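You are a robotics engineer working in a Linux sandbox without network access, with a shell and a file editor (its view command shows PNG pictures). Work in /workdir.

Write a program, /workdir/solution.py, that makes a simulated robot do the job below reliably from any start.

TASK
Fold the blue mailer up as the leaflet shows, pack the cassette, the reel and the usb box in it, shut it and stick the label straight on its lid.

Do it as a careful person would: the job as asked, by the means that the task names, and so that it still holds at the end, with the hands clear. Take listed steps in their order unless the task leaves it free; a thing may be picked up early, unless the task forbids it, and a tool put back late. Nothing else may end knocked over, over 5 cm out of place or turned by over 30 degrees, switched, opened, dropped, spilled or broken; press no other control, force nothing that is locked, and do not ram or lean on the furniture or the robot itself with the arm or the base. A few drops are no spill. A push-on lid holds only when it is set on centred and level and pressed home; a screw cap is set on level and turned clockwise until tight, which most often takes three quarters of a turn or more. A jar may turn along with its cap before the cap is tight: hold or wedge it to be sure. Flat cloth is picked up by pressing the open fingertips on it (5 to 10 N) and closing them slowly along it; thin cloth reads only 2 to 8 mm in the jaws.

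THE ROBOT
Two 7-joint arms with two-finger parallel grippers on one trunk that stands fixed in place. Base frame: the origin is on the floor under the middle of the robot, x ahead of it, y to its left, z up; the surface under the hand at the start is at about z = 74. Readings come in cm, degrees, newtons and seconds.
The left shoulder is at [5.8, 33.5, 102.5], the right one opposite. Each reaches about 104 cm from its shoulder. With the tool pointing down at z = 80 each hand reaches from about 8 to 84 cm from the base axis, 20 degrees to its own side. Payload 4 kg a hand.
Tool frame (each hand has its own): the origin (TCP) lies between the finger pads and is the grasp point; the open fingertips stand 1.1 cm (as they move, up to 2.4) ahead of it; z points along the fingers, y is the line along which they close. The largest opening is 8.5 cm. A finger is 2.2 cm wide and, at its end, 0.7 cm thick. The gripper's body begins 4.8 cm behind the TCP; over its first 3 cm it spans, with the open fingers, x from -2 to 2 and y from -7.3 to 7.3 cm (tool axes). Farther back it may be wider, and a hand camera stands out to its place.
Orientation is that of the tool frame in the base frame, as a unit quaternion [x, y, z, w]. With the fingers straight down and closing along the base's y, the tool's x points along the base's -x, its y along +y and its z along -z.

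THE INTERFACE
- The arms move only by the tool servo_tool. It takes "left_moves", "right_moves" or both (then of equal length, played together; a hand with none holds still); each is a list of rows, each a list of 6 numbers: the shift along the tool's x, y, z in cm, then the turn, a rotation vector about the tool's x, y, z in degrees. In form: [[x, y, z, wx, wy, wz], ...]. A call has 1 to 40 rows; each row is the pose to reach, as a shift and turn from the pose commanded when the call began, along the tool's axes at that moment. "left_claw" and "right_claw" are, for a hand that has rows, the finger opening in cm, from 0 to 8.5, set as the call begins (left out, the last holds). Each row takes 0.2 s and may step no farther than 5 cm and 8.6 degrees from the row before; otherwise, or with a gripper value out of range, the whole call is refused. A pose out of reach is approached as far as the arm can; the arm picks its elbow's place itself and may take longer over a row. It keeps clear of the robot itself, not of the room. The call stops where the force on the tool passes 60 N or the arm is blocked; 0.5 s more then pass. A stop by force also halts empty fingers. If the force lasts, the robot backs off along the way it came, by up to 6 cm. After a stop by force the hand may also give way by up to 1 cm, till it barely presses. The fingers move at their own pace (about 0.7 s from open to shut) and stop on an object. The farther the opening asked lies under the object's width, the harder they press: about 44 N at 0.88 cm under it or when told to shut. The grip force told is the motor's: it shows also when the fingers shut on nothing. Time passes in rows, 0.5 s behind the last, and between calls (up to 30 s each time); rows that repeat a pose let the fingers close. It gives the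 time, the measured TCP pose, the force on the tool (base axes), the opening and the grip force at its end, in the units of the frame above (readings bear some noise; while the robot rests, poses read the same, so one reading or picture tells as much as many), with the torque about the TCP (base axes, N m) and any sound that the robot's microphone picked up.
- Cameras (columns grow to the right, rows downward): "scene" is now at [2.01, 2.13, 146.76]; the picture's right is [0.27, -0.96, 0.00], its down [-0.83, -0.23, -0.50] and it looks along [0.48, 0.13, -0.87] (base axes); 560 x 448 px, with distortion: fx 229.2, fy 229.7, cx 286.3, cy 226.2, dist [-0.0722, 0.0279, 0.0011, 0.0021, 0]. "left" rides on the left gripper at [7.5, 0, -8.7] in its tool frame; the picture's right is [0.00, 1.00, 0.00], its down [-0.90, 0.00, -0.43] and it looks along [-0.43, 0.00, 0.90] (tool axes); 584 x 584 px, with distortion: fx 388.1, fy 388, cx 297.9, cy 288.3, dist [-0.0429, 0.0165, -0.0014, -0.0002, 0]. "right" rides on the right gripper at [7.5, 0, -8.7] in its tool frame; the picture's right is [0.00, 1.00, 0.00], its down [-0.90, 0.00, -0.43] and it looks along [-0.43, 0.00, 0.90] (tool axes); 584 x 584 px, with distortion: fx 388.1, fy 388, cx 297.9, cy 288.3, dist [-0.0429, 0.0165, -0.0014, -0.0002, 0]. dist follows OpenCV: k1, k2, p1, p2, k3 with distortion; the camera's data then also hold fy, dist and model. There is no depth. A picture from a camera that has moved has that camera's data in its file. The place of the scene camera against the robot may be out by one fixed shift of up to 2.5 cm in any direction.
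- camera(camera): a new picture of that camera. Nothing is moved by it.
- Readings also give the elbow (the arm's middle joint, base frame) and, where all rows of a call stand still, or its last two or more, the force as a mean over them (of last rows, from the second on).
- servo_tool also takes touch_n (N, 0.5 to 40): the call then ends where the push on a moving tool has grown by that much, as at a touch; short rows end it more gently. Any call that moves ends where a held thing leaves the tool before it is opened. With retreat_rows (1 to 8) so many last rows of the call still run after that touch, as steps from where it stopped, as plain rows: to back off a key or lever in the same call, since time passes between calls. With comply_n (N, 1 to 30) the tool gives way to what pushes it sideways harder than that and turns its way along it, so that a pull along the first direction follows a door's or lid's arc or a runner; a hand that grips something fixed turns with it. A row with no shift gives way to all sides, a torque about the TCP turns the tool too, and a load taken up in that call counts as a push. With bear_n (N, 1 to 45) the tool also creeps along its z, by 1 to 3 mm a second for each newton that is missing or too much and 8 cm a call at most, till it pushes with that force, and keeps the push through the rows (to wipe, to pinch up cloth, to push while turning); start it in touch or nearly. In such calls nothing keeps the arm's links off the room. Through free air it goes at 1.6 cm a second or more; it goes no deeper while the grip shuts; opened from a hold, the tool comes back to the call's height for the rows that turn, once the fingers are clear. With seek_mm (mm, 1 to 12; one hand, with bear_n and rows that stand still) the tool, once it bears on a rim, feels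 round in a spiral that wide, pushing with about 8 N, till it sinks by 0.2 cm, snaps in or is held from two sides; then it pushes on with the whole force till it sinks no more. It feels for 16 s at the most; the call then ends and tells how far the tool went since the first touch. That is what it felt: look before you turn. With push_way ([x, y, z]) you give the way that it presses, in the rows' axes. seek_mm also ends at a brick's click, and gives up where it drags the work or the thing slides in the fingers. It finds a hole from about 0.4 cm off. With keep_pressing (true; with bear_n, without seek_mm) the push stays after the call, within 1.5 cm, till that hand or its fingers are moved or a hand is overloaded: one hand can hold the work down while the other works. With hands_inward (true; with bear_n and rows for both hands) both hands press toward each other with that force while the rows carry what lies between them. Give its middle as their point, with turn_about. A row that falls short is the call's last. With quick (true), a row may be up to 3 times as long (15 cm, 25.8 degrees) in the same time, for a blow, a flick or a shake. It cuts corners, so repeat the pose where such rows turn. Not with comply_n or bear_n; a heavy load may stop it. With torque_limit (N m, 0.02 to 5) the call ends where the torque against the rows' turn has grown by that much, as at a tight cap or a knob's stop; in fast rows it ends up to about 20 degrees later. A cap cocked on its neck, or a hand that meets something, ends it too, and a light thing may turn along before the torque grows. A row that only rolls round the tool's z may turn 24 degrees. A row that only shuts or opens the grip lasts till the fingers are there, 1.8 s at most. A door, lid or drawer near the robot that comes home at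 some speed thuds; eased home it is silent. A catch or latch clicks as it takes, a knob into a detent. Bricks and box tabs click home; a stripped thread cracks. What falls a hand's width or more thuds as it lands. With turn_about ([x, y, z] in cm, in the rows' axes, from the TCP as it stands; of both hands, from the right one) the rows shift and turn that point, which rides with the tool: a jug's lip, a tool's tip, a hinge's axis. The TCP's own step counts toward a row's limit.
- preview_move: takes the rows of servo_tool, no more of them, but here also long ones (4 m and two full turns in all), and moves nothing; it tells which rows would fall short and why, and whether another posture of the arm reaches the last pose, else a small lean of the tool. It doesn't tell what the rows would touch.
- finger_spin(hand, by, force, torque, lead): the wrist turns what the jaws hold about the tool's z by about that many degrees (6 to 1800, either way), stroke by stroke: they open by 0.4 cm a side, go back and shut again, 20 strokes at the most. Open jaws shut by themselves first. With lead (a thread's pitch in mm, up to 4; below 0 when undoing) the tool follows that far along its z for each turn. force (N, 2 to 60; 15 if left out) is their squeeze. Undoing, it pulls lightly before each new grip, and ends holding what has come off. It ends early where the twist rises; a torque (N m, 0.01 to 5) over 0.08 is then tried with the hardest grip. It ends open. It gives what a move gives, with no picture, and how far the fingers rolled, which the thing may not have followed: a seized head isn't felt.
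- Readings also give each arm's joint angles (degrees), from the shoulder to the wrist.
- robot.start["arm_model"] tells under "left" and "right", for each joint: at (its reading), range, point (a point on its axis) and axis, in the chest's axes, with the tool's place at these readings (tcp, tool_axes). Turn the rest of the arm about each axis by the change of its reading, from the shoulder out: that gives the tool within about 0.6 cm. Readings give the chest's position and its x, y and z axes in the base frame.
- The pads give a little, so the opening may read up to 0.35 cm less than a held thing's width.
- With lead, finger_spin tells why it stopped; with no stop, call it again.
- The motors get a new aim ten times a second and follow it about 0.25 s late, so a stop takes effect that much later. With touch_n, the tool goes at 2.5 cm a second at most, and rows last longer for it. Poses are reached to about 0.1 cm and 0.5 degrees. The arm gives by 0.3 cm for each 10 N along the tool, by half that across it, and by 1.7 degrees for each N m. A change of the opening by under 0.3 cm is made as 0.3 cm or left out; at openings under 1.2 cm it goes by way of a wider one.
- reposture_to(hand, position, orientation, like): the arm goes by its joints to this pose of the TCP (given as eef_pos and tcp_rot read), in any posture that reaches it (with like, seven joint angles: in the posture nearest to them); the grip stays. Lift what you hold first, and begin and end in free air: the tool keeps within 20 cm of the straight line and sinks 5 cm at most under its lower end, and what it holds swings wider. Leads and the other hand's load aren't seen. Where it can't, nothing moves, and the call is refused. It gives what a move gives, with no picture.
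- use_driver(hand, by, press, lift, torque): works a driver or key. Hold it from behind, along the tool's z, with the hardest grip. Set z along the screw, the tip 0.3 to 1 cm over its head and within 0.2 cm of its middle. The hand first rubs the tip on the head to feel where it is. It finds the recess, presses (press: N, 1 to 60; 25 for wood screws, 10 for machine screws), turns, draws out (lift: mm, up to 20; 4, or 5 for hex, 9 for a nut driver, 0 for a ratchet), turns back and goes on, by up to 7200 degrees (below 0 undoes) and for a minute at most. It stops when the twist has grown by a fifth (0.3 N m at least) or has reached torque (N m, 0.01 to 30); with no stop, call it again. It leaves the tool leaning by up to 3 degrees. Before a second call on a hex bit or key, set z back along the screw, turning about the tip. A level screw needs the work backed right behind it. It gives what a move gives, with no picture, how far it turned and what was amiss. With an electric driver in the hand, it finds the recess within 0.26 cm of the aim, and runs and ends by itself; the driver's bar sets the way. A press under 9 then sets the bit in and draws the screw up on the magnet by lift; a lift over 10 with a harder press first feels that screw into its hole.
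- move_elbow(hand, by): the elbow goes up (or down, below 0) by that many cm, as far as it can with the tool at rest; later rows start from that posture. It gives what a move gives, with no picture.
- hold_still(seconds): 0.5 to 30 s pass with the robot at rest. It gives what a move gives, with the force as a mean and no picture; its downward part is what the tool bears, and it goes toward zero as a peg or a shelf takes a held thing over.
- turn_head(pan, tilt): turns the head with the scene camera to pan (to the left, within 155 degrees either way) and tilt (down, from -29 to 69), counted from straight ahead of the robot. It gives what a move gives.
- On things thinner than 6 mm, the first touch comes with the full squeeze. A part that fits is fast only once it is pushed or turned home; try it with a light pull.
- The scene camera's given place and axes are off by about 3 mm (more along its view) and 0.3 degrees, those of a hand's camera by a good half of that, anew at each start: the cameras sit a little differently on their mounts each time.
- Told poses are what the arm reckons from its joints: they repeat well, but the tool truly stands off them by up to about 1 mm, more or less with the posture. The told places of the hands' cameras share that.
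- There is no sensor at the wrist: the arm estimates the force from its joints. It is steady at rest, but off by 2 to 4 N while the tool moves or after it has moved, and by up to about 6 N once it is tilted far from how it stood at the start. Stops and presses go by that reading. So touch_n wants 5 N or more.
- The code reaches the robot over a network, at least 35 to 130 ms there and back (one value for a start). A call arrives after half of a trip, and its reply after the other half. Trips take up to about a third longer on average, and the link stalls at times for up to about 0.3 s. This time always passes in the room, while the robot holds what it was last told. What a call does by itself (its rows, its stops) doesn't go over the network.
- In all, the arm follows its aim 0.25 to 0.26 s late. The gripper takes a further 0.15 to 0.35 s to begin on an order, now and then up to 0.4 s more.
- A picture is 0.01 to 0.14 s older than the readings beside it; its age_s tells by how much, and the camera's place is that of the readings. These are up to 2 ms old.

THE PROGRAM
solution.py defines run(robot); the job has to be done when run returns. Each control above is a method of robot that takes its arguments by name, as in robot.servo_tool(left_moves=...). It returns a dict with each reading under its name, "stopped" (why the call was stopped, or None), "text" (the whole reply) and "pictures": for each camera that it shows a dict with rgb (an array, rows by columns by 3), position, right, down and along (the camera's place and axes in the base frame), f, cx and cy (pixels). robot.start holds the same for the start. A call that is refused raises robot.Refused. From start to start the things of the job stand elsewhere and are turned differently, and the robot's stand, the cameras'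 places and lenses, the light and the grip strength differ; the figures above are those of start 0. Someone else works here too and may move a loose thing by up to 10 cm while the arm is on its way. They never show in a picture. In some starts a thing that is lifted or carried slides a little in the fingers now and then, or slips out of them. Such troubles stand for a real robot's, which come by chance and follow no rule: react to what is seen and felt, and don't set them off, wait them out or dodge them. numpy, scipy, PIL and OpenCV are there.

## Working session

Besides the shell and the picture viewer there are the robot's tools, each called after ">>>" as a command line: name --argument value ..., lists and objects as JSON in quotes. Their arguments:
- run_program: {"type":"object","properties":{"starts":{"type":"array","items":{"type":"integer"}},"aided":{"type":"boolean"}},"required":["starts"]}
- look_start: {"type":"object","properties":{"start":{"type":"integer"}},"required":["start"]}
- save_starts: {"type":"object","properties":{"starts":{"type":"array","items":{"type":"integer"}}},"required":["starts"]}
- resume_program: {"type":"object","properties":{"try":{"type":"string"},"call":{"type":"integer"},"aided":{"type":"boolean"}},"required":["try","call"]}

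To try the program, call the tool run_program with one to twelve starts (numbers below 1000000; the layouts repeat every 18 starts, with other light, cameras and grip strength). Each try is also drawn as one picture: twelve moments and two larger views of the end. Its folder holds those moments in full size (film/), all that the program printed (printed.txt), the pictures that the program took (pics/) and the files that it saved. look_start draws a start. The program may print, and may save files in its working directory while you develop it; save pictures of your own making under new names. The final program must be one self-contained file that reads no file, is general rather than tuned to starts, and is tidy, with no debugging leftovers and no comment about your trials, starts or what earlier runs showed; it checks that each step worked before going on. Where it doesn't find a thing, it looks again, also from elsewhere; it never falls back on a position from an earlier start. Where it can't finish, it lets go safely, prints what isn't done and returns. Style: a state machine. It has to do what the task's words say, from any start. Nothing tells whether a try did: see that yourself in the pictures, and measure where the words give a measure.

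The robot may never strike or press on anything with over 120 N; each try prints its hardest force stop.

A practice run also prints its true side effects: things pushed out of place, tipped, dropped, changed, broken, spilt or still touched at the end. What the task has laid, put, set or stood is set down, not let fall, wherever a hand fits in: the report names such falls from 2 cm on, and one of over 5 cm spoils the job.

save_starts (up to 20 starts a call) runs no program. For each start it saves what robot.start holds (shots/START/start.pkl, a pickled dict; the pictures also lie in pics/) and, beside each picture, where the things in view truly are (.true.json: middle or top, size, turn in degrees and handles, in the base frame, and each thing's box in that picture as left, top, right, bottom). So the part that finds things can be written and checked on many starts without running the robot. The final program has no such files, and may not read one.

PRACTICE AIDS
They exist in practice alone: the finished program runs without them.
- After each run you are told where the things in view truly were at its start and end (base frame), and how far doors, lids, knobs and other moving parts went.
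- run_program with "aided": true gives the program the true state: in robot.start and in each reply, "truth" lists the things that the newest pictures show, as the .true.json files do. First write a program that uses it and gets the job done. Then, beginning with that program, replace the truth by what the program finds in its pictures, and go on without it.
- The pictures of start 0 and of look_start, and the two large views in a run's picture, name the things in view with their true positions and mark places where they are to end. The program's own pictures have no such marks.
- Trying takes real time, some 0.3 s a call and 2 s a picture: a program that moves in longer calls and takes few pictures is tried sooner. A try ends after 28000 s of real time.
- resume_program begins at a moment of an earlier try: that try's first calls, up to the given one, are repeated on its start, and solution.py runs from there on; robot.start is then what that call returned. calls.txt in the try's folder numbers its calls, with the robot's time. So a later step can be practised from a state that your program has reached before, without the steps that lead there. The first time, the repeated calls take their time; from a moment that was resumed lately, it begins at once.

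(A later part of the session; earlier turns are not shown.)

>>> run_program --starts '[30,32,37,40,42,45]' --aided true

```text
start 30: the program ran to its end; ended at 829 s after 461 calls; force stops 0; side effects: tm stick was dropped, not set down; usb box was let fall 7 cm into its place; picture: runs/047_start30/film.png
truly, at the start (base frame, cm): blue mailer middle [44.7, -0.1, 74.2], turned -119.0 degrees; cassette middle [29.3, -14.4, 75.0], turned 82.0 degrees; blue mailer inside top [45.1, -0.3, 74.3], turned -119.0 degrees; reel middle [68.5, -27.4, 74.8], turned -57.0 degrees; usb box middle [43.5, -27.7, 74.8], turned 2.0 degrees; label middle [35.5, 45.7, 81.5], turned -66.0 degrees; blue mailer right lid wing middle [54.9, -18.0, 74.1], turned to 0.0 degrees (shut 90.0, open 0.0); blue mailer right back ear middle [46.7, -14.4, 74.2], turned to -0.0 degrees (shut 90.0, open 0.0); blue mailer left wall top middle [52.6, 14.0, 74.1], turned to 0.0 degrees (shut 90.0, open 0.0); blue mailer left outer wall middle [50.9, 10.9, 74.2], turned to -0.0 degrees (shut 90.0, open 0.0); blue mailer left inner wall middle [54.3, 17.1, 74.1], turned to 0.0 degrees (shut 90.0, open 0.0); blue mailer left back ear middle [58.0, 5.6, 74.2], turned to 0.0 degrees (shut 90.0, open 0.0); blue mailer left front ear middle [42.7, 14.2, 74.1], turned to -0.0 degrees (shut 90.0, open 0.0); blue mailer right inner wall middle [35.1, -17.3, 74.1], turned to 0.0 degrees (shut 90.0, open 0.0); blue mailer right wall top middle [36.8, -14.3, 74.1], turned to -0.0 degrees (shut 90.0, open 0.0); blue mailer right outer wall middle [38.6, -11.1, 74.1], turned to -0.0 degrees (shut 90.0, open 0.0)
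truly, at the end (base frame, cm): blue mailer middle [45.4, -3.7, 74.1], turned -89.0 degrees; cassette middle [29.4, -28.6, 74.8], turned 1.0 degrees; blue mailer inside top [45.8, -3.7, 74.3], turned -89.0 degrees; reel middle [28.0, -20.2, 74.8], turned -117.0 degrees; usb box middle [45.5, -3.7, 75.1], turned 4.0 degrees; label middle [35.5, 45.7, 81.5], turned -66.0 degrees; blue mailer right wall top middle [45.5, -12.7, 80.7], turned to 90.2 degrees (shut 90.0, open 0.0); blue mailer right front ear middle [42.4, -12.7, 77.2], turned to 89.5 degrees (shut 90.0, open 0.0); blue mailer right lid wing middle [52.5, -14.2, 86.0], turned to 0.4 degrees (shut 90.0, open 0.0); blue mailer right outer wall middle [45.5, -13.0, 77.4], turned to 89.6 degrees (shut 90.0, open 0.0); blue mailer right inner wall middle [45.5, -12.3, 77.5], turned to 89.1 degrees (shut 90.0, open 0.0); label feeder middle [38.9, 47.3, 77.7], turned -66.0 degrees; blue mailer right back ear middle [48.6, -12.6, 77.3], turned to 89.5 degrees (shut 90.0, open 0.0); blue mailer front wall middle [39.8, -3.7, 77.4], turned to 90.8 degrees (shut 90.0, open 0.0); blue mailer left lid wing middle [52.3, 7.0, 86.0], turned to -0.5 degrees (shut 90.0, open 0.0); blue mailer tuck flap middle [54.4, -3.6, 94.1], turned to 0.1 degrees (shut 90.0, open 0.0)
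truly, parts that move: blue mailer right lid wing turns from 90 (shut) to 0 (open) degrees: 0 at the start, 0 to 1.4 on the way, 0.4 at the end; blue mailer right back ear turns from 90 (shut) to 0 (open) degrees: -0 at the start, -77.5 to 148.2 on the way, 89.5 at the end; blue mailer left wall top turns from 90 (shut) to 0 (open) degrees: 0 at the start, 0 to 88.4 on the way, 87.3 at the end; blue mailer left outer wall turns from 90 (shut) to 0 (open) degrees: -0 at the start, -0 to 90.4 on the way, 89.6 at the end; blue mailer left inner wall turns from 90 (shut) to 0 (open) degrees: 0 at the start, 0 to 129.3 on the way, 92.1 at the end; blue mailer left back ear turns from 90 (shut) to 0 (open) degrees: 0 at the start, -77.5 to 148.5 on the way, 89.5 at the end; blue mailer left front ear turns from 90 (shut) to 0 (open) degrees: -0 at the start, -77.7 to 152.6 on the way, 89.5 at the end; blue mailer right inner wall turns from 90 (shut) to 0 (open) degrees: 0 at the start, 0 to 107.5 on the way, 89.1 at the end
Trying to clear the items away and turn the blank square to the robot: the fingers did not get the reel
Trying to pack the cassette, the reel and the usb box: the right hand was stopped: out of reach
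Not done: pack the cassette, the reel and the usb box, and all that comes after it.

start 32: the program ran to its end; ended at 262 s after 146 calls; force stops 0; side effects: none; picture: runs/047_start32/film.png
truly, at the start (base frame, cm): blue mailer middle [52.3, 4.8, 74.1], turned -123.0 degrees; cassette middle [59.8, -31.7, 74.8], turned 130.0 degrees; blue mailer inside top [52.6, 4.6, 74.3], turned -123.0 degrees; reel middle [52.3, -18.3, 74.8], turned 63.0 degrees; usb box middle [70.5, -22.6, 74.8], turned -99.0 degrees; label middle [50.3, 38.8, 81.5], turned -72.0 degrees; blue mailer front wall middle [44.8, 9.6, 74.1], turned to 0.0 degrees (shut 90.0, open 0.0); blue mailer left front ear middle [51.1, 19.3, 74.1], turned to -0.0 degrees (shut 90.0, open 0.0); blue mailer right front ear middle [38.7, -0.1, 74.1], turned to -0.0 degrees (shut 90.0, open 0.0); blue mailer left outer wall middle [59.1, 15.5, 74.1], turned to -0.0 degrees (shut 90.0, open 0.0); blue mailer right inner wall middle [41.6, -11.8, 74.1], turned to 0.0 degrees (shut 90.0, open 0.0); blue mailer right wall top middle [43.5, -8.8, 74.1], turned to 0.0 degrees (shut 90.0, open 0.0); blue mailer left wall top middle [61.0, 18.5, 74.1], turned to 0.0 degrees (shut 90.0, open 0.0); blue mailer right outer wall middle [45.5, -5.8, 74.1], turned to -0.0 degrees (shut 90.0, open 0.0); blue mailer right back ear middle [53.5, -9.6, 74.1], turned to 0.0 degrees (shut 90.0, open 0.0); blue mailer back wall middle [59.8, 0.0, 74.1], turned to -0.0 degrees (shut 90.0, open 0.0)
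truly, at the end (base frame, cm): blue mailer middle [49.1, -1.4, 75.7], turned -97.0 degrees; cassette middle [59.8, -31.7, 74.8], turned 130.0 degrees; blue mailer inside top [49.5, -1.4, 75.7], turned -97.0 degrees; reel middle [39.5, -28.5, 74.8], turned 63.0 degrees; usb box middle [64.0, -22.1, 74.8], turned -90.0 degrees; label middle [50.3, 38.8, 81.5], turned -72.0 degrees; blue mailer left front ear middle [42.8, 10.9, 79.3], turned to 0.0 degrees (shut 90.0, open 0.0); blue mailer right front ear middle [40.1, -11.9, 79.3], turned to 0.2 degrees (shut 90.0, open 0.0); blue mailer left wall top middle [51.0, 14.7, 75.7], turned to -0.0 degrees (shut 90.0, open 0.0); blue mailer left outer wall middle [50.6, 11.1, 75.7], turned to 0.4 degrees (shut 90.0, open 0.0); blue mailer right wall top middle [47.2, -17.5, 75.7], turned to 0.0 degrees (shut 90.0, open 0.0); blue mailer right outer wall middle [47.6, -13.9, 75.7], turned to 0.4 degrees (shut 90.0, open 0.0); blue mailer left inner wall middle [51.4, 18.2, 75.7], turned to -0.0 degrees (shut 90.0, open 0.0); blue mailer right inner wall middle [46.8, -21.0, 75.7], turned to -0.0 degrees (shut 90.0, open 0.0); blue mailer right back ear middle [56.3, -13.8, 74.2], turned to 0.2 degrees (shut 90.0, open 0.0); blue mailer front wall middle [41.4, -0.5, 79.3], turned to 27.5 degrees (shut 90.0, open 0.0)
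truly, parts that move: blue mailer front wall turns from 90 (shut) to 0 (open) degrees: 0 at the start, 0 to 54.5 on the way, 27.5 at the end; blue mailer left front ear turns from 90 (shut) to 0 (open) degrees: -0 at the start, -0 to -0 on the way, 0 at the end; blue mailer right front ear turns from 90 (shut) to 0 (open) degrees: -0 at the start, -0 to 0.2 on the way, 0.2 at the end; blue mailer left outer wall turns from 90 (shut) to 0 (open) degrees: -0 at the start, -0 to 3.2 on the way, 0.4 at the end; blue mailer right inner wall turns from 90 (shut) to 0 (open) degrees: 0 at the start, 0 to 0 on the way, -0 at the end; blue mailer right wall top turns from 90 (shut) to 0 (open) degrees: 0 at the start, 0 to 0 on the way, 0 at the end; blue mailer left wall top turns from 90 (shut) to 0 (open) degrees: 0 at the start, 0 to 0 on the way, -0 at the end; blue mailer right outer wall turns from 90 (shut) to 0 (open) degrees: -0 at the start, -0 to 3.5 on the way, 0.4 at the end
Not done: get the lid and the front wall off the table, and all that comes after it.

start 37: the program ran to its end; ended at 343 s after 182 calls; force stops 0; side effects: none; picture: runs/047_start37/film.png
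truly, at the start (base frame, cm): blue mailer middle [48.9, -8.1, 74.2], turned 163.0 degrees; cassette middle [38.9, -42.5, 74.8], turned 170.0 degrees; blue mailer inside top [48.8, -8.4, 74.3], turned 163.0 degrees; reel middle [71.0, -36.7, 74.8], turned -152.0 degrees; usb box middle [59.0, -37.0, 74.8], turned -112.0 degrees; label middle [37.2, 26.6, 81.5], turned -89.0 degrees; blue mailer right front ear middle [40.5, 3.7, 74.2], turned to -0.0 degrees (shut 90.0, open 0.0); blue mailer right outer wall middle [36.9, -4.3, 74.2], turned to 0.0 degrees (shut 90.0, open 0.0); blue mailer right wall top middle [33.4, -3.2, 74.2], turned to -0.0 degrees (shut 90.0, open 0.0); blue mailer right inner wall middle [30.1, -2.2, 74.2], turned to -0.0 degrees (shut 90.0, open 0.0); blue mailer front wall middle [51.5, 0.4, 74.2], turned to -0.0 degrees (shut 90.0, open 0.0); blue mailer tuck flap middle [41.2, -32.9, 74.1], turned to 0.0 degrees (shut 90.0, open 0.0); blue mailer right back ear middle [35.3, -13.0, 74.2], turned to -0.0 degrees (shut 90.0, open 0.0); blue mailer lid middle [43.6, -24.9, 74.2], turned to -0.0 degrees (shut 90.0, open 0.0); label feeder middle [40.9, 26.7, 77.7], turned -89.0 degrees; blue mailer left lid wing middle [53.8, -28.1, 74.2], turned to -0.0 degrees (shut 90.0, open 0.0)
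truly, at the end (base frame, cm): blue mailer middle [47.6, -12.4, 75.5], turned -97.0 degrees; cassette middle [38.9, -42.5, 74.8], turned 170.0 degrees; blue mailer inside top [48.1, -12.4, 75.6], turned -97.0 degrees; reel middle [70.9, -40.4, 74.8], turned -152.0 degrees; usb box middle [58.4, -41.6, 74.8], turned 180.0 degrees; label middle [37.2, 26.6, 81.5], turned -89.0 degrees; blue mailer left front ear middle [41.2, 0.0, 78.8], turned to 0.0 degrees (shut 90.0, open 0.0); blue mailer left wall top middle [49.7, 3.7, 75.6], turned to 0.0 degrees (shut 90.0, open 0.0); blue mailer left outer wall middle [49.2, 0.1, 75.5], turned to 0.5 degrees (shut 90.0, open 0.0); blue mailer right front ear middle [38.3, -22.8, 78.8], turned to 0.0 degrees (shut 90.0, open 0.0); blue mailer right wall top middle [45.6, -28.5, 75.6], turned to -0.0 degrees (shut 90.0, open 0.0); blue mailer left inner wall middle [50.1, 7.2, 75.6], turned to -0.0 degrees (shut 90.0, open 0.0); blue mailer right outer wall middle [46.1, -24.9, 75.5], turned to 0.6 degrees (shut 90.0, open 0.0); blue mailer right inner wall middle [45.2, -32.0, 75.6], turned to 0.0 degrees (shut 90.0, open 0.0); blue mailer right back ear middle [54.7, -24.9, 74.2], turned to 0.2 degrees (shut 90.0, open 0.0); blue mailer front wall middle [39.7, -11.4, 78.9], turned to 25.0 degrees (shut 90.0, open 0.0)
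truly, parts that move: blue mailer right front ear turns from 90 (shut) to 0 (open) degrees: -0 at the start, -0 to -0 on the way, 0 at the end; blue mailer right outer wall turns from 90 (shut) to 0 (open) degrees: 0 at the start, 0 to 3.3 on the way, 0.6 at the end; blue mailer right wall top turns from 90 (shut) to 0 (open) degrees: -0 at the start, -0 to -0 on the way, -0 at the end; blue mailer right inner wall turns from 90 (shut) to 0 (open) degrees: -0 at the start, -0 to -0 on the way, 0 at the end; blue mailer front wall turns from 90 (shut) to 0 (open) degrees: -0 at the start, -0.4 to 52.1 on the way, 25 at the end; blue mailer tuck flap turns from 90 (shut) to 0 (open) degrees: 0 at the start, 0 to 0 on the way, 0 at the end; blue mailer right back ear turns from 90 (shut) to 0 (open) degrees: -0 at the start, -0 to 0.2 on the way, 0.2 at the end; blue mailer lid turns from 90 (shut) to 0 (open) degrees: -0 at the start, -0.6 to 0.3 on the way, 0.3 at the end
Trying to clear the items away and turn the blank square to the robot: the fingers did not get the usb box
Not done: get the lid and the front wall off the table, and all that comes after it.

start 40: the program ran to its end; ended at 94 s after 41 calls; force stops 0; side effects: none; picture: runs/047_start40/film.png
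truly, at the start (base frame, cm): blue mailer middle [47.2, 1.5, 74.2], turned 148.0 degrees; cassette middle [32.6, -36.0, 74.8], turned 127.0 degrees; blue mailer inside top [47.0, 1.1, 74.3], turned 148.0 degrees; reel middle [57.0, -28.0, 74.8], turned -131.0 degrees; usb box middle [68.3, -29.3, 74.8], turned 171.0 degrees; label middle [39.3, 27.7, 81.5], turned -85.0 degrees; label feeder middle [43.1, 28.0, 77.7], turned -85.0 degrees; blue mailer front wall middle [51.9, 9.0, 74.2], turned to -0.0 degrees (shut 90.0, open 0.0); blue mailer right front ear middle [42.0, 15.0, 74.2], turned to -0.0 degrees (shut 90.0, open 0.0); leaflet middle [61.4, 37.8, 87.3], turned -92.0 degrees; blue mailer left front ear middle [61.6, 2.9, 74.2], turned to -0.0 degrees (shut 90.0, open 0.0); blue mailer right outer wall middle [36.5, 8.1, 74.2], turned to 0.0 degrees (shut 90.0, open 0.0); blue mailer left lid wing middle [46.9, -19.1, 74.2], turned to -0.0 degrees (shut 90.0, open 0.0); blue mailer right wall top middle [33.4, 10.0, 74.2], turned to -0.0 degrees (shut 90.0, open 0.0); blue mailer right inner wall middle [30.4, 11.9, 74.2], turned to -0.0 degrees (shut 90.0, open 0.0); blue mailer left outer wall middle [57.9, -5.1, 74.2], turned to 0.0 degrees (shut 90.0, open 0.0)
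truly, at the end (base frame, cm): blue mailer middle [40.2, -10.9, 74.2], turned -98.0 degrees; cassette middle [33.6, -37.9, 74.8], turned 111.0 degrees; blue mailer inside top [40.6, -11.0, 74.3], turned -98.0 degrees; reel middle [57.6, -30.1, 74.8], turned -142.0 degrees; usb box middle [68.3, -29.3, 74.8], turned 171.0 degrees; label middle [39.3, 27.7, 81.5], turned -85.0 degrees; blue mailer right back ear middle [47.3, -23.6, 74.2], turned to -0.0 degrees (shut 90.0, open 0.0); blue mailer right outer wall middle [38.4, -23.4, 74.2], turned to 0.0 degrees (shut 90.0, open 0.0); blue mailer left front ear middle [33.2, 1.7, 74.2], turned to -0.0 degrees (shut 90.0, open 0.0); blue mailer left wall top middle [42.5, 5.1, 74.2], turned to 0.1 degrees (shut 90.0, open 0.0); blue mailer left outer wall middle [42.0, 1.6, 74.2], turned to -0.0 degrees (shut 90.0, open 0.0); blue mailer right wall top middle [37.9, -26.9, 74.2], turned to 0.0 degrees (shut 90.0, open 0.0); blue mailer left inner wall middle [43.0, 8.6, 74.2], turned to 0.0 degrees (shut 90.0, open 0.0); blue mailer right inner wall middle [37.4, -30.4, 74.2], turned to 0.0 degrees (shut 90.0, open 0.0); blue mailer back wall middle [49.0, -12.2, 74.2], turned to -0.0 degrees (shut 90.0, open 0.0); blue mailer right lid wing middle [56.2, -23.9, 74.2], turned to 0.0 degrees (shut 90.0, open 0.0)
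truly, parts that move: blue mailer front wall turns from 90 (shut) to 0 (open) degrees: -0 at the start, -0 to -0 on the way, 0 at the end; blue mailer right front ear turns from 90 (shut) to 0 (open) degrees: -0 at the start, -0 to 0.2 on the way, 0.2 at the end; blue mailer left front ear turns from 90 (shut) to 0 (open) degrees: -0 at the start, -0 to -0 on the way, -0 at the end; blue mailer right outer wall turns from 90 (shut) to 0 (open) degrees: 0 at the start, 0 to 0 on the way, 0 at the end; blue mailer left lid wing turns from 90 (shut) to 0 (open) degrees: -0 at the start, -0 to -0 on the way, 0 at the end; blue mailer right wall top turns from 90 (shut) to 0 (open) degrees: -0 at the start, -0 to -0 on the way, 0 at the end; blue mailer right inner wall turns from 90 (shut) to 0 (open) degrees: -0 at the start, -0 to -0 on the way, 0 at the end; blue mailer left outer wall turns from 90 (shut) to 0 (open) degrees: 0 at the start, 0 to 0 on the way, -0 at the end
Trying to clear the items away and turn the blank square to the robot: the hands were stopped: out of reach
ry: real_run(spy)
         ~~~~~~~~^^^^^
  File "solution.py", line 1554, in run
    job.look()
    ~~~~~~~~^^
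  File "solution.py", line 880, in look
    b.both([poses[0]], [poses[1]], (0, 0), rest=1)
    ~~~~~~^^^^^^^^^^^^^^^^^^^^^^^^^^^^^^^^^^^^^^^^
  File "solution.py", line 230, in both
    raise Failed(f'the hands were stopped: {why}')
<run_path>.Failed: the hands were stopped: out of reach

start 42: the program ran to its end; ended at 1029 s after 517 calls; force stops 0; side effects: none; picture: runs/047_start42/film.png
truly, at the start (base frame, cm): blue mailer middle [45.4, 0.3, 74.1], turned -85.0 degrees; cassette middle [76.5, -14.8, 74.8], turned -70.0 degrees; blue mailer inside top [45.8, 0.3, 74.3], turned -85.0 degrees; reel middle [45.3, -29.3, 74.8], turned -78.0 degrees; usb box middle [64.8, -19.9, 74.8], turned 152.0 degrees; label middle [50.0, 43.0, 81.5], turned -73.0 degrees; blue mailer right inner wall middle [47.2, -19.3, 74.1], turned to 0.0 degrees (shut 90.0, open 0.0); blue mailer right wall top middle [46.9, -15.8, 74.1], turned to 0.0 degrees (shut 90.0, open 0.0); blue mailer right outer wall middle [46.6, -12.3, 74.1], turned to -0.0 degrees (shut 90.0, open 0.0); blue mailer right back ear middle [55.2, -10.3, 74.1], turned to 0.0 degrees (shut 90.0, open 0.0); blue mailer right front ear middle [37.7, -12.0, 74.1], turned to -0.0 degrees (shut 90.0, open 0.0); blue mailer left inner wall middle [43.5, 19.9, 74.1], turned to 0.0 degrees (shut 90.0, open 0.0); blue mailer left wall top middle [43.8, 16.4, 74.1], turned to 0.0 degrees (shut 90.0, open 0.0); blue mailer left back ear middle [53.0, 12.6, 74.1], turned to 0.0 degrees (shut 90.0, open 0.0); blue mailer left outer wall middle [44.2, 12.8, 74.1], turned to -0.0 degrees (shut 90.0, open 0.0); blue mailer right lid wing middle [64.0, -8.6, 74.1], turned to 0.0 degrees (shut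 90.0, open 0.0)
truly, at the end (base frame, cm): blue mailer middle [49.2, -4.1, 74.1], turned -88.0 degrees; label middle [53.9, 7.3, 78.2], turned -90.0 degrees; blue mailer right wall top middle [49.5, -13.1, 80.7], turned to 88.6 degrees (shut 90.0, open 0.0); label feeder middle [53.6, 44.1, 77.7], turned -73.0 degrees; blue mailer right front ear middle [46.4, -13.2, 77.3], turned to 89.5 degrees (shut 90.0, open 0.0); blue mailer right outer wall middle [49.5, -13.4, 77.4], turned to 89.6 degrees (shut 90.0, open 0.0); blue mailer right inner wall middle [49.5, -12.7, 77.5], turned to 90.8 degrees (shut 90.0, open 0.0); blue mailer right lid wing middle [49.6, -11.8, 78.1], turned to 101.3 degrees (shut 90.0, open 0.0); blue mailer left wall top middle [48.8, 5.0, 80.7], turned to 83.8 degrees (shut 90.0, open 0.0); blue mailer lid middle [49.2, -4.1, 80.4], turned to 91.4 degrees (shut 90.0, open 0.0); blue mailer front wall middle [43.5, -4.3, 77.4], turned to 89.4 degrees (shut 90.0, open 0.0); blue mailer tuck flap middle [43.8, -4.3, 77.3], turned to 88.2 degrees (shut 90.0, open 0.0); blue mailer left outer wall middle [48.8, 5.3, 77.4], turned to 89.6 degrees (shut 90.0, open 0.0); blue mailer left front ear middle [45.7, 4.8, 77.3], turned to 89.5 degrees (shut 90.0, open 0.0); blue mailer left inner wall middle [48.9, 4.6, 77.5], turned to 95.6 degrees (shut 90.0, open 0.0); blue mailer left lid wing middle [49.0, 3.7, 78.1], turned to 101.5 degrees (shut 90.0, open 0.0)
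truly, parts that move: blue mailer right inner wall turns from 90 (shut) to 0 (open) degrees: 0 at the start, 0 to 108.7 on the way, 90.8 at the end; blue mailer right wall top turns from 90 (shut) to 0 (open) degrees: 0 at the start, 0 to 91.5 on the way, 88.6 at the end; blue mailer right outer wall turns from 90 (shut) to 0 (open) degrees: -0 at the start, -0 to 90.4 on the way, 89.6 at the end; blue mailer right back ear turns from 90 (shut) to 0 (open) degrees: 0 at the start, -77.3 to 140.8 on the way, 89.5 at the end; blue mailer right front ear turns from 90 (shut) to 0 (open) degrees: -0 at the start, -78.1 to 152.3 on the way, 89.5 at the end; blue mailer left inner wall turns from 90 (shut) to 0 (open) degrees: 0 at the start, -0.1 to 136.2 on the way, 95.6 at the end; blue mailer left wall top turns from 90 (shut) to 0 (open) degrees: 0 at the start, 0 to 87 on the way, 83.8 at the end; blue mailer left back ear turns from 90 (shut) to 0 (open) degrees: 0 at the start, -77.3 to 146.8 on the way, 89.5 at the end
Trying to pack the cassette, the reel and the usb box: the fingers did not get the usb box
Not done: the label does not lie straight in its place on the lid.

start 45: the program ran to its end; ended at 259 s after 143 calls; force stops 0; side effects: none; picture: runs/047_start45/film.png
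truly, at the start (base frame, cm): blue mailer middle [54.5, 2.5, 74.1], turned -79.0 degrees; cassette middle [50.2, -31.6, 74.8], turned -97.0 degrees; blue mailer inside top [54.9, 2.6, 74.3], turned -79.0 degrees; reel middle [59.3, -26.7, 74.8], turned -89.0 degrees; usb box middle [71.5, -25.0, 74.8], turned 121.0 degrees; label middle [44.3, 35.6, 81.5], turned -83.0 degrees; blue mailer left wall top middle [51.3, 18.4, 74.1], turned to 0.0 degrees (shut 90.0, open 0.0); blue mailer left outer wall middle [52.1, 14.9, 74.1], turned to -0.0 degrees (shut 90.0, open 0.0); blue mailer left inner wall middle [50.7, 21.8, 74.1], turned to 0.0 degrees (shut 90.0, open 0.0); blue mailer left front ear middle [43.7, 12.1, 74.1], turned to -0.0 degrees (shut 90.0, open 0.0); blue mailer left back ear middle [60.9, 15.5, 74.1], turned to 0.0 degrees (shut 90.0, open 0.0); blue mailer right inner wall middle [58.4, -16.8, 74.1], turned to 0.0 degrees (shut 90.0, open 0.0); label feeder middle [48.0, 36.1, 77.7], turned -83.0 degrees; blue mailer right front ear middle [48.2, -10.5, 74.1], turned to -0.0 degrees (shut 90.0, open 0.0); blue mailer right wall top middle [57.7, -13.4, 74.1], turned to 0.0 degrees (shut 90.0, open 0.0); blue mailer right outer wall middle [57.0, -9.8, 74.1], turned to -0.0 degrees (shut 90.0, open 0.0)
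truly, at the end (base frame, cm): blue mailer middle [54.0, -1.9, 75.6], turned -94.0 degrees; cassette middle [45.9, -32.6, 74.8], turned -90.0 degrees; blue mailer inside top [54.4, -1.9, 75.6], turned -94.0 degrees; reel middle [63.9, -29.6, 74.8], turned -120.0 degrees; usb box middle [71.5, -25.0, 74.8], turned 121.0 degrees; label middle [44.3, 35.6, 81.5], turned -83.0 degrees; blue mailer left front ear middle [46.9, 10.1, 79.0], turned to 0.0 degrees (shut 90.0, open 0.0); blue mailer right front ear middle [45.4, -12.8, 79.0], turned to 0.0 degrees (shut 90.0, open 0.0); blue mailer left wall top middle [55.1, 14.3, 75.6], turned to -0.0 degrees (shut 90.0, open 0.0); blue mailer right wall top middle [52.9, -18.0, 75.6], turned to -0.0 degrees (shut 90.0, open 0.0); blue mailer left outer wall middle [54.9, 10.7, 75.6], turned to 0.4 degrees (shut 90.0, open 0.0); blue mailer right outer wall middle [53.2, -14.4, 75.6], turned to 0.5 degrees (shut 90.0, open 0.0); blue mailer right inner wall middle [52.7, -21.5, 75.6], turned to -0.0 degrees (shut 90.0, open 0.0); blue mailer left inner wall middle [55.4, 17.8, 75.6], turned to -0.0 degrees (shut 90.0, open 0.0); blue mailer right back ear middle [61.8, -13.9, 74.2], turned to 0.1 degrees (shut 90.0, open 0.0); blue mailer left back ear middle [63.3, 9.0, 74.2], turned to 0.0 degrees (shut 90.0, open 0.0)
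truly, parts that move: blue mailer left wall top turns from 90 (shut) to 0 (open) degrees: 0 at the start, 0 to 0 on the way, -0 at the end; blue mailer left outer wall turns from 90 (shut) to 0 (open) degrees: -0 at the start, -0 to 2.8 on the way, 0.4 at the end; blue mailer left inner wall turns from 90 (shut) to 0 (open) degrees: 0 at the start, 0 to 0 on the way, -0 at the end; blue mailer left front ear turns from 90 (shut) to 0 (open) degrees: -0 at the start, -0 to -0 on the way, 0 at the end; blue mailer left back ear turns from 90 (shut) to 0 (open) degrees: 0 at the start, 0 to 0 on the way, 0 at the end; blue mailer right inner wall turns from 90 (shut) to 0 (open) degrees: 0 at the start, 0 to 0 on the way, -0 at the end; blue mailer right front ear turns from 90 (shut) to 0 (open) degrees: -0 at the start, -0 to -0 on the way, 0 at the end; blue mailer right wall top turns from 90 (shut) to 0 (open) degrees: 0 at the start, 0 to 0 on the way, -0 at the end
Not done: get the lid and the front wall off the table, and all that comes after it.
```

```bash
cd /workdir/runs; for s in 32 37 45; do echo == $s; grep -E "^(STATE|LOOK|ITEMS|FAILED)" 047_start$s/log.txt | cut -c1-170 | head -24; done; echo; grep -A32 -m1 "STATE.*open_up" 047_start45/log.txt | cut -c1-190
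```

```text
== 32
STATE 0 survey call 0 t 0
STATE 1 arrange call 15 t 27
ITEMS cassette:59.6,-31.8,131(off 0.2,0.1,-1) reel:52.2,-18.3,1(off 0.1,0.0,0) UB:70.1,-22.5,82(off 0.4,-0.1,-1)
STATE 2 arrange call 26 t 41
STATE 3 arrange call 38 t 58
LOOK 44 48.3,-1.4,267.8  cpu0.2  || off -0.03,0.11,-0.1 
STATE 4 arrange call 43 t 75
STATE 5 arrange call 58 t 95
STATE 6 open_up call 58 t 95
LOOK 72 49.0,-1.4,265.4 front=29 cpu0.2  || off 0.01,0.06,-0.1 
STATE 7 open_up call 71 t 127
LOOK 90 49.0,-1.4,264.7 front=35 cpu0.2  || off 0.08,0.11,0.1 
STATE 8 open_up call 89 t 161
LOOK 108 49.0,-1.4,264.1 front=38 cpu0.2  || off 0.14,0.10,-0.0 front-13 OVERRIDE
STATE 9 open_up call 107 t 194
LOOK 126 49.0,-1.5,263.6 front=57 LO=2 RO=2 cpu0.2  || off 0.22,0.10,-0.1 front-31 OVERRIDE
STATE 10 open_up call 125 t 227
LOOK 144 49.0,-1.5,263.4 front=44 LO=2 RO=1 cpu0.2  || off 0.19,0.10,-0.2 front-17 OVERRIDE
== 37
STATE 0 survey call 0 t 0
STATE 1 arrange call 16 t 31
ITEMS reel:71.0,-36.6,2(off 0.0,-0.1,0) cassette:39.0,-42.4,170(off -0.1,-0.1,0) UB:58.7,-36.9,70(off 0.3,-0.1,-2)
STATE 2 arrange call 27 t 44
LOOK 32 47.8,-6.9,179.5  cpu0.2  || off 0.02,0.03,-0.3 
STATE 3 arrange call 31 t 59
LOOK 40 46.9,-13.5,271.1  cpu0.1  || off -0.04,4.00,-26.5  OVERRIDE
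STATE 4 arrange call 39 t 82
LOOK 48 47.0,-12.1,270.1  cpu0.2  || off 0.00,0.00,-0.1 
STATE 5 arrange call 47 t 101
STATE 6 arrange call 63 t 125
FAILED the fingers did not get the usb box
LOOK 74 47.0,-12.2,270.1  cpu0.2  || off -0.01,0.11,-0.1 
STATE 7 arrange call 73 t 143
ITEMS cassette:39.0,-42.6,170(off -0.1,0.1,0) reel:71.0,-40.3,4(off -0.1,-0.1,0) UB:58.6,-36.8,69(off 0.3,-0.2,-2)
STATE 8 arrange call 87 t 159
STATE 9 arrange call 100 t 187
STATE 10 open_up call 100 t 187
LOOK 114 47.1,-12.2,269.1 front=-2 cpu0.2  || off -0.03,0.08,-0.0 
STATE 11 open_up call 113 t 217
LOOK 129 47.1,-12.1,268.1 front=9 cpu0.2  || off -0.08,0.03,0.0 
STATE 12 open_up call 128 t 246
LOOK 144 47.8,-12.1,264.3 front=28 cpu0.2  || off -0.06,0.02,0.1 
STATE 13 open_up call 143 t 276
== 45
STATE 0 survey call 0 t 0
STATE 1 arrange call 15 t 26
ITEMS reel:59.3,-26.7,2(off 0.0,-0.0,0) cassette:49.7,-31.6,84(off 0.5,0.0,-0) UB:71.5,-24.9,122(off -0.0,-0.1,-1)
STATE 2 arrange call 26 t 40
STATE 3 arrange call 38 t 60
LOOK 44 52.9,-2.1,272.2  cpu0.2  || off -0.02,0.13,-0.0 
STATE 4 arrange call 43 t 75
STATE 5 arrange call 58 t 96
STATE 6 open_up call 58 t 96
LOOK 72 52.9,-2.1,271.8 front=2 cpu0.2  || off 0.00,0.11,-0.1 
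STATE 7 open_up call 71 t 126
LOOK 87 53.7,-1.9,268.4 front=23 cpu0.2  || off -0.08,0.14,-0.3 
STATE 8 open_up call 86 t 156
LOOK 105 53.8,-2.0,267.5 front=29 cpu0.2  || off 0.00,0.17,-0.3 
STATE 9 open_up call 104 t 191
LOOK 123 53.9,-2.0,266.8 front=34 cpu0.2  || off -0.00,0.16,-0.1 
STATE 10 open_up call 122 t 225
LOOK 141 54.0,-2.0,266.4 front=38 cpu0.2  || off 0.03,0.14,-0.2 

STATE 6 open_up call 58 t 96
  60 100s open_up:1135 l[38.5,0.9,78.4]F[1,1,0]w0.0 r[62.0,-4.5,84.5]F[0,-1,-1]w0.0 |   
  61 102s hold:961<open_up:1136 r[61.9,-4.4,76.7]F[1,-1,22]w0.0 |   
  62 104s pry:985<open_up:1138 l[38.4,0.8,76.4]F[-2,3,8]w0.0 r[61.9,-4.4,76.7]F[1,-1,22]w0.0 |   
  63 105s pry:989<open_up:1138 l[39.6,0.9,76.4]F[-10,0,5]w0.0 r[61.9,-4.4,76.7]F[1,-1,21]w0.0 |   
  64 108s pry:995<open_up:1138 l[44.7,1.2,88.4]F[-1,1,0]w0.0 r[62.0,-4.4,76.7]F[2,-0,21]w0.0 |   
  65 111s open_up:1140 l[40.1,0.9,76.8]F[-0,1,-0]w0.0 r[62.0,-4.4,76.7]F[2,-0,21]w0.0 |   
  66 113s let_go:970<open_up:1141 r[53.0,-5.8,80.5]F[0,-0,-3]w0.0 |   
  67 114s hold:961<open_up:1142 r[52.9,-5.8,76.6]F[1,-0,18]w0.0 |   
  68 116s open_up:1143 l[41.8,1.0,79.0]F[-1,1,-0]w0.0 r[52.9,-5.8,76.6]F[1,-0,18]w0.0 |   
  69 118s open_up:1144 l[37.3,3.3,86.6]F[1,2,-1]w0.0 r[52.9,-5.8,76.6]F[1,-0,18]w0.0 |   
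  70 120s let_go:970<open_up:1145 r[53.0,-7.8,88.4]F[1,2,-3]w0.0 |   
  71 126s look:880<open_up:1146 l[54.7,13.2,99.1]F[0,0,2]w0.0 r[54.7,-17.1,99.1]F[-1,1,-3]w0.0 |   
LOOK 72 52.9,-2.1,271.8 front=2 cpu0.2  || off 0.00,0.11,-0.1 
STATE 7 open_up call 71 t 126
  75 132s open_up:1135 l[38.5,1.0,78.4]F[1,0,1]w0.0 r[62.0,-4.6,84.5]F[1,1,-2]w0.0 |   
  76 134s hold:961<open_up:1136 r[61.9,-4.5,76.6]F[3,-2,21]w0.0 |   
  77 135s pry:985<open_up:1138 l[38.5,0.9,76.4]F[-1,2,7]w0.0 r[61.9,-4.5,76.6]F[3,-2,21]w0.0 |   
  78 136s pry:989<open_up:1138 l[39.6,0.9,76.4]F[-10,0,6]w0.0 r[61.9,-4.5,76.6]F[4,-2,20]w0.0 |   
  79 140s pry:995<open_up:1138 l[44.5,1.2,88.4]F[-5,2,2]w0.0 r[62.0,-4.6,76.7]F[4,-1,20]w0.0 | RO=3 front=8 back=40 BM@54.4,-1.9,77.8,-89.0t40  
  80 143s open_up:1140 l[40.1,1.0,76.8]F[-0,2,0]w0.0 r[62.0,-4.6,76.6]F[4,0,21]w0.0 | front=1 back=11 BM@53.0,-1.9,75.2,-89.0t11  
  81 144s let_go:970<open_up:1141 r[53.0,-5.8,80.5]F[1,-1,-2]w0.0 |   
  82 146s hold:961<open_up:1142 r[53.1,-5.7,76.6]F[3,1,16]w0.0 | front=18 BM@53.5,-1.7,74.1,-91.0t0  
  83 148s open_up:1143 l[41.6,1.0,79.0]F[-5,2,-1]w0.0 r[53.2,-5.7,76.6]F[3,1,16]w0.0 | front=43  
  84 149s open_up:1144 l[37.4,3.5,86.6]F[-0,1,-0]w0.0 r[53.2,-5.7,76.6]F[3,0,16]w0.0 | front=18  
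  85 152s let_go:970<open_up:1145 r[53.0,-7.7,88.4]F[1,-2,-2]w0.0 |  BM@53.6,-1.8,75.2,-92.0t11  
  86 156s look:880<open_up:1146 l[54.7,13.2,99.1]F[0,1,1]w0.0 r[54.7,-17.1,99.1]F[2,1,-3]w0.0 |   
LOOK 87 53.7,-1.9,268.4 front=23 cpu0.2  || off -0.08,0.14,-0.3 
STATE 8 open_up call 86 t 156
  90 163s open_up:1135 l[39.5,2.0,78.4]F[1,2,-0]w0.0 r[62.6,-5.0,84.5]F[1,1,-3]w0.0 |   
  91 165s hold:961<open_up:1136 r[62.6,-4.9,76.6]F[3,-2,21]w0.0 |   
  92 166s pry:985<open_up:1138 l[39.5,2.0,76.4]F[-2,3,8]w0.0 r[62.6,-4.9,76.6]F[3,-2,21]w0.0 |   
  93 168s pry:989<open_up:1138 l[41.0,2.0,76.4]F[-4,0,4]w0.0 r[62.6,-4.9,76.6]F[3,-2,21]w0.0 | LO=2  
```

```bash
cd /workdir/runs; for s in 30 32 37 42 45; do echo == $s; grep -E "pry:[0-9]+<open_up" 047_start$s/log.txt | head -9 | sed 's/pry:[0-9]*<open_up:1138//' | cut -c1-150; done; sed -n 975,996p 047_start45/solution.py
```

```text
== 30
  101 171s  l[29.8,1.9,76.4]F[-2,2,9]w0.0 r[52.6,-6.0,76.6]F[2,-4,24]w0.0 |   
  102 172s  l[30.8,1.7,76.4]F[-14,-0,8]w0.0 r[52.6,-6.0,76.6]F[3,-3,24]w0.0 |   
  103 175s  l[35.9,1.3,88.3]F[-2,-1,0]w0.0 r[52.7,-6.0,76.6]F[5,-2,24]w0.0 |   
  116 202s  l[29.8,1.9,76.4]F[-2,-0,10]w0.0 r[52.5,-6.1,76.6]F[0,1,22]w0.0 |   
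  117 204s  l[30.8,1.7,76.4]F[-14,-0,8]w0.0 r[52.5,-6.1,76.6]F[0,1,22]w0.0 |   
  118 207s  l[35.6,1.4,88.3]F[-7,-0,2]w0.0 r[52.6,-6.2,76.6]F[2,0,22]w0.0 | RO=3 back=39 front=8 BM@45.2,-2.6,77.8,-95.0t40  
== 32
  62 104s  l[34.3,2.6,76.4]F[0,2,6]w0.0 r[57.2,-4.4,76.6]F[0,-0,22]w0.0 |   
  63 106s  l[35.2,2.5,76.4]F[-10,1,7]w0.0 r[57.2,-4.4,76.6]F[1,-0,21]w0.0 |   
  64 109s  l[40.0,2.4,88.4]F[-6,3,3]w0.0 r[57.3,-4.4,76.7]F[4,-0,21]w0.0 | front=8 RO=3 back=39 BM@49.7,-1.3,77.8,-93.0t39  
  77 137s  l[35.1,3.2,76.4]F[-0,-0,8]w0.0 r[57.8,-4.8,76.6]F[3,-0,22]w0.0 |   
  78 138s  l[36.7,3.2,76.4]F[-4,2,4]w0.0 r[57.8,-4.8,76.6]F[3,-1,22]w0.0 |   
  79 139s  l[37.1,3.2,76.4]F[-7,-0,2]w0.0 r[57.8,-4.8,76.6]F[3,-1,22]w0.0 | front=32 back=8 BM@49.0,-1.3,75.0,-95.0t8  
  80 140s  l[37.5,3.1,76.5]F[-7,2,3]w0.0 r[57.8,-4.8,76.6]F[3,-1,22]w0.0 | front=40 back=6  
  81 141s  l[37.8,3.1,76.6]F[-8,1,3]w0.0 r[57.8,-4.8,76.6]F[3,-1,22]w0.0 | front=46  
  82 144s  l[42.9,2.7,88.4]F[-1,-0,-0]w0.0 r[57.8,-4.8,76.7]F[2,-1,22]w0.0 | front=30 RO=3 back=41 BM@50.3,-1.4,77.9,-95.0t41  
== 37
  104 195s  l[32.7,-8.6,76.4]F[-4,4,9]w0.0 r[55.9,-14.9,76.5]F[2,-1,24]w0.0 |   
  105 196s  l[33.7,-8.7,76.4]F[-12,3,6]w0.0 r[55.9,-14.9,76.5]F[4,-0,24]w0.0 |   
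  106 199s  l[38.9,-8.5,88.3]F[-1,2,0]w0.0 r[55.9,-14.9,76.5]F[4,-0,24]w0.0 |   
  119 226s  l[32.8,-8.3,76.4]F[-3,4,10]w0.0 r[55.9,-15.0,76.5]F[1,0,24]w0.0 |   
  120 227s  l[33.8,-8.4,76.4]F[-13,1,7]w0.0 r[55.9,-15.0,76.5]F[1,0,24]w0.0 |   
  121 230s  l[39.0,-8.3,88.2]F[-2,1,-1]w0.0 r[56.0,-15.0,76.5]F[2,0,23]w0.0 |   
  134 255s  l[32.8,-7.9,76.4]F[-3,5,10]w0.0 r[55.8,-15.1,76.5]F[2,-2,25]w0.0 |   
  135 257s  l[33.9,-8.1,76.4]F[-15,2,6]w0.0 r[55.8,-15.1,76.5]F[2,-2,24]w0.0 |   
  136 260s  l[39.0,-8.1,88.3]F[-4,2,-2]w0.0 r[55.9,-15.1,76.5]F[3,-2,24]w0.0 | RO=3 front=6 back=42 BM@48.6,-12.0,77.9,-93.0t42  
== 42
  78 134s  l[32.6,2.0,76.3]F[-1,2,9]w0.0 r[55.9,-3.5,76.6]F[3,-0,23]w0.0 |   
  79 136s  l[33.6,1.9,76.3]F[-11,-0,6]w0.0 r[55.9,-3.5,76.6]F[3,0,23]w0.0 |   
  80 138s  l[38.7,2.1,88.2]F[1,-2,-1]w0.0 r[55.9,-3.5,76.6]F[4,1,24]w0.0 |   
  93 166s  l[32.5,2.0,76.3]F[-2,2,7]w0.0 r[55.8,-3.6,76.6]F[5,-1,21]w0.0 |   
  94 168s  l[33.6,2.0,76.3]F[-13,0,9]w0.0 r[55.8,-3.6,76.6]F[6,-1,20]w0.0 |   
  95 170s  l[38.7,2.2,88.1]F[1,-1,-0]w0.0 r[55.8,-3.6,76.6]F[7,-0,20]w0.0 |   
  108 199s  l[32.5,2.2,76.3]F[-0,1,5]w0.0 r[55.7,-3.6,76.6]F[5,-1,23]w0.0 |   
  109 200s  l[33.5,2.2,76.4]F[-12,0,7]w0.0 r[55.7,-3.6,76.6]F[6,-1,22]w0.0 |   
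  110 203s  l[38.4,2.3,88.3]F[-6,2,1]w0.0 r[55.8,-3.6,76.6]F[7,0,22]w0.0 | RO=3 back=40 front=8 BM@48.3,-0.8,77.8,-90.0t40  
== 45
  62 104s  l[38.4,0.8,76.4]F[-2,3,8]w0.0 r[61.9,-4.4,76.7]F[1,-1,22]w0.0 |   
  63 105s  l[39.6,0.9,76.4]F[-10,0,5]w0.0 r[61.9,-4.4,76.7]F[1,-1,21]w0.0 |   
  64 108s  l[44.7,1.2,88.4]F[-1,1,0]w0.0 r[62.0,-4.4,76.7]F[2,-0,21]w0.0 |   
  77 135s  l[38.5,0.9,76.4]F[-1,2,7]w0.0 r[61.9,-4.5,76.6]F[3,-2,21]w0.0 |   
  78 136s  l[39.6,0.9,76.4]F[-10,0,6]w0.0 r[61.9,-4.5,76.6]F[4,-2,20]w0.0 |   
  79 140s  l[44.5,1.2,88.4]F[-5,2,2]w0.0 r[62.0,-4.6,76.7]F[4,-1,20]w0.0 | RO=3 front=8 back=40 BM@54.4,-1.9,77.8,-89.0t40  
  92 166s  l[39.5,2.0,76.4]F[-2,3,8]w0.0 r[62.6,-4.9,76.6]F[3,-2,21]w0.0 |   
  93 168s  l[41.0,2.0,76.4]F[-4,0,4]w0.0 r[62.6,-4.9,76.6]F[3,-2,21]w0.0 | LO=2  
  94 169s  l[41.3,1.9,76.4]F[-6,1,1]w0.0 r[62.6,-4.9,76.6]F[3,-2,21]w0.0 | front=29 back=8 BM@53.6,-1.8,74.9,-92.0t8  

    def floor(self, hand):
        """How much higher than reckoned the upright fingers, which press lightly, have met the table."""
        b = self.hands
        return float(np.clip(b.pose(hand)[0][2] - tip_length(0) - TABLE, -0.15, 0.15)) if b.load(hand)[2] > 2 else 0.0

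    def pry(self, hand, edge, inward, force, angles):
        """Pushes the fingertips against a card's edge on the table and lifts it by friction along edge(angle)."""
        b = self.hands
        p, R = edge(0)
        b.go(hand, (p - 1.5 * inward + 1.5 * UP, R), (p - inward + 0.3 * UP, R), (p - inward - 0.22 * UP, R), rest=2)
        base = (self.floor(hand) - 0.05) * UP
        extra = base + b.softness(hand) @ (force * inward - 3 * UP)
        for _ in range(4):
            b.go(hand, (p + extra, R), step=0.7, rest=1)
            short = force + b.load(hand) @ inward
            if short < 2:
                break
            extra = extra + b.softness(hand) @ ((short + 1) * inward)
        shift = (b.pose(hand)[0] - p) * (1, 1, 0) + base + b.softness(hand) @ (force * inward)
        b.go(hand, *[(edge(a)[0] + shift, R) for a in angles], rest=4)
```

```bash
cd /workdir/runs; for s in 42; do echo == $s; grep -E "^(STATE|LOOK|ITEMS|FAILED)" 047_start$s/log.txt | grep -v "^STATE.*xx" | sed 's/ cpu0.[0-9]//; s/STATE/S/' | awk '/^S/{printf "%s %s %s %s| ", $2,$3,($4=="call"?"":$4),($5=="call"||$4=="call"?"":$5); next}{print}' | sed -E 's/LOOK ([0-9]+) ([^ ]+) .*\|\|/L\1 \2 /' | cut -c1-200; done
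```

```text
== 42
0 survey  | 1 arrange  | ITEMS reel:45.1,-29.4,2(off 0.2,0.1,-0) UB:64.8,-20.0,152(off 0.0,0.1,0) cassette:76.0,-15.0,110(off 0.5,0.2,0)
2 arrange  | L33 46.9,-1.1,271.8  off 0.05,0.16,-0.1 
3 arrange  | 4 arrange  | 5 arrange  | 6 arrange  | 7 open_up  | L88 46.9,-1.1,271.3  off 0.03,0.20,-0.2 
8 open_up  | L103 46.8,-1.1,270.6  off 0.03,0.22,-0.1 
9 open_up  | L118 47.6,-1.0,267.0  off 0.03,0.23,-0.1 
10 open_up  | L136 47.6,-1.0,265.5  off 0.04,0.16,-0.2 
11 open_up  | 12 back_wall  | L148 46.9,-0.9,263.3  off 0.06,0.20,-0.2 LBE-23 RBE-21 OVERRIDE
13 back_wall  | 14 front_wall  | L159 47.5,-0.9,260.0  off 0.05,0.14,0.0 RFE-4
15 front_wall  | 16 ear left front| L168 47.6,-1.1,258.9  off 0.00,0.13,0.0 
17 ear left front| 18 ear left back| L177 45.9,-4.4,262.7  off -0.04,0.13,0.1 LBE-45 OVERRIDE
19 ear left back| L186 45.8,-4.4,262.7  off 0.06,0.16,0.1 LBE-4
20 ear left back| 21 ear right front| L195 45.8,-4.4,262.8  off -0.04,0.17,0.0 LBE-4
22 ear right front| 23 ear right back| L204 46.0,-4.3,266.3  off 0.10,0.16,-0.2 LBE-4 RBE-4 RFE-9 OVERRIDE
24 ear right back| 25 square right | L215 46.0,-4.3,266.4  off 0.08,0.18,-0.3 
26 square right | 27 pry_side right | L226 46.0,-4.0,266.2  off 0.07,0.17,-0.2 
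28 pry_side right | 29 raise_side right | L234 46.1,-3.7,266.3  off -0.00,0.24,-0.3 RFE+8 OVERRIDE
30 raise_side right | 31 roll_side right | L259 46.5,-3.5,266.6  off 0.06,0.18,-0.5 RBE+7 RFE+5 OVERRIDE
32 roll_side right | 33 make_room  | L268 47.6,-1.0,-89.6  off 0.04,0.21,-0.4 RFE+4
34 make_room  | 35 square left | L278 47.7,-1.1,-88.9  off 0.01,0.23,-0.3 RFE+5 OVERRIDE
36 square left | 37 pry_side left | L289 47.7,-1.2,-88.6  off 0.03,0.23,-0.3 
38 pry_side left | 39 raise_side left | L297 47.7,-1.2,-88.6  off 0.04,0.24,-0.3 
40 raise_side left | 41 roll_side left | L322 47.9,-1.5,-88.7  off 0.03,0.11,-0.2 LT-7 LI+9 LFE+5 OVERRIDE
42 roll_side left | 43 pack  | FAILED the fingers did not get the usb box
L333 47.9,-1.5,-88.6  off 0.02,0.12,-0.2 
44 pack  | ITEMS reel:39.8,-29.6,1(off 0.1,0.1,-0) cassette:75.8,-27.7,-3(off 0.4,0.0,3) UB:64.5,-20.0,90(off 0.1,0.1,1)
45 pack  | L362 47.9,-1.3,-88.8  off 0.02,0.12,-0.0 LT+4 LI+3
46 pack  | L375 47.9,-1.3,-88.8  off 0.00,0.12,0.0 LT+5 LI+4
47 pack  | L388 47.9,-1.3,-88.8  off 0.00,0.13,0.0 LT+5 LI+4 OVERRIDE
48 pack  | 49 tuck  | L403 48.0,-1.3,-88.4  off 0.02,0.12,-0.2 tuck+3
50 tuck  | 51 wing right | L420 48.0,-1.5,-87.8  off 0.02,0.14,-0.3 tuck+3 LI+3
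52 wing right | 53 wing left | L437 47.9,-1.5,-87.7  off 0.01,0.11,-0.2 tuck+3 LI+4
54 wing left | 55 shut  | L459 48.0,-1.5,-87.5  off -0.89,0.12,-0.1 front+5 back-8 lid+8 tuck-7 LI+4 RI+3 RFE+7 OVERRIDE
56 shut  | 57 fetch_label  | 58 lay_label  | L496 47.0,-1.5,-88.0  off 0.01,0.14,0.0 front+3 tuck+3 LFE+8 RFE+4 OVERRIDE
59 rub_label  | L509 49.1,-3.1,-87.8  off 0.04,-1.00,0.0 front+3 LO-10 RO+4 OVERRIDE
```

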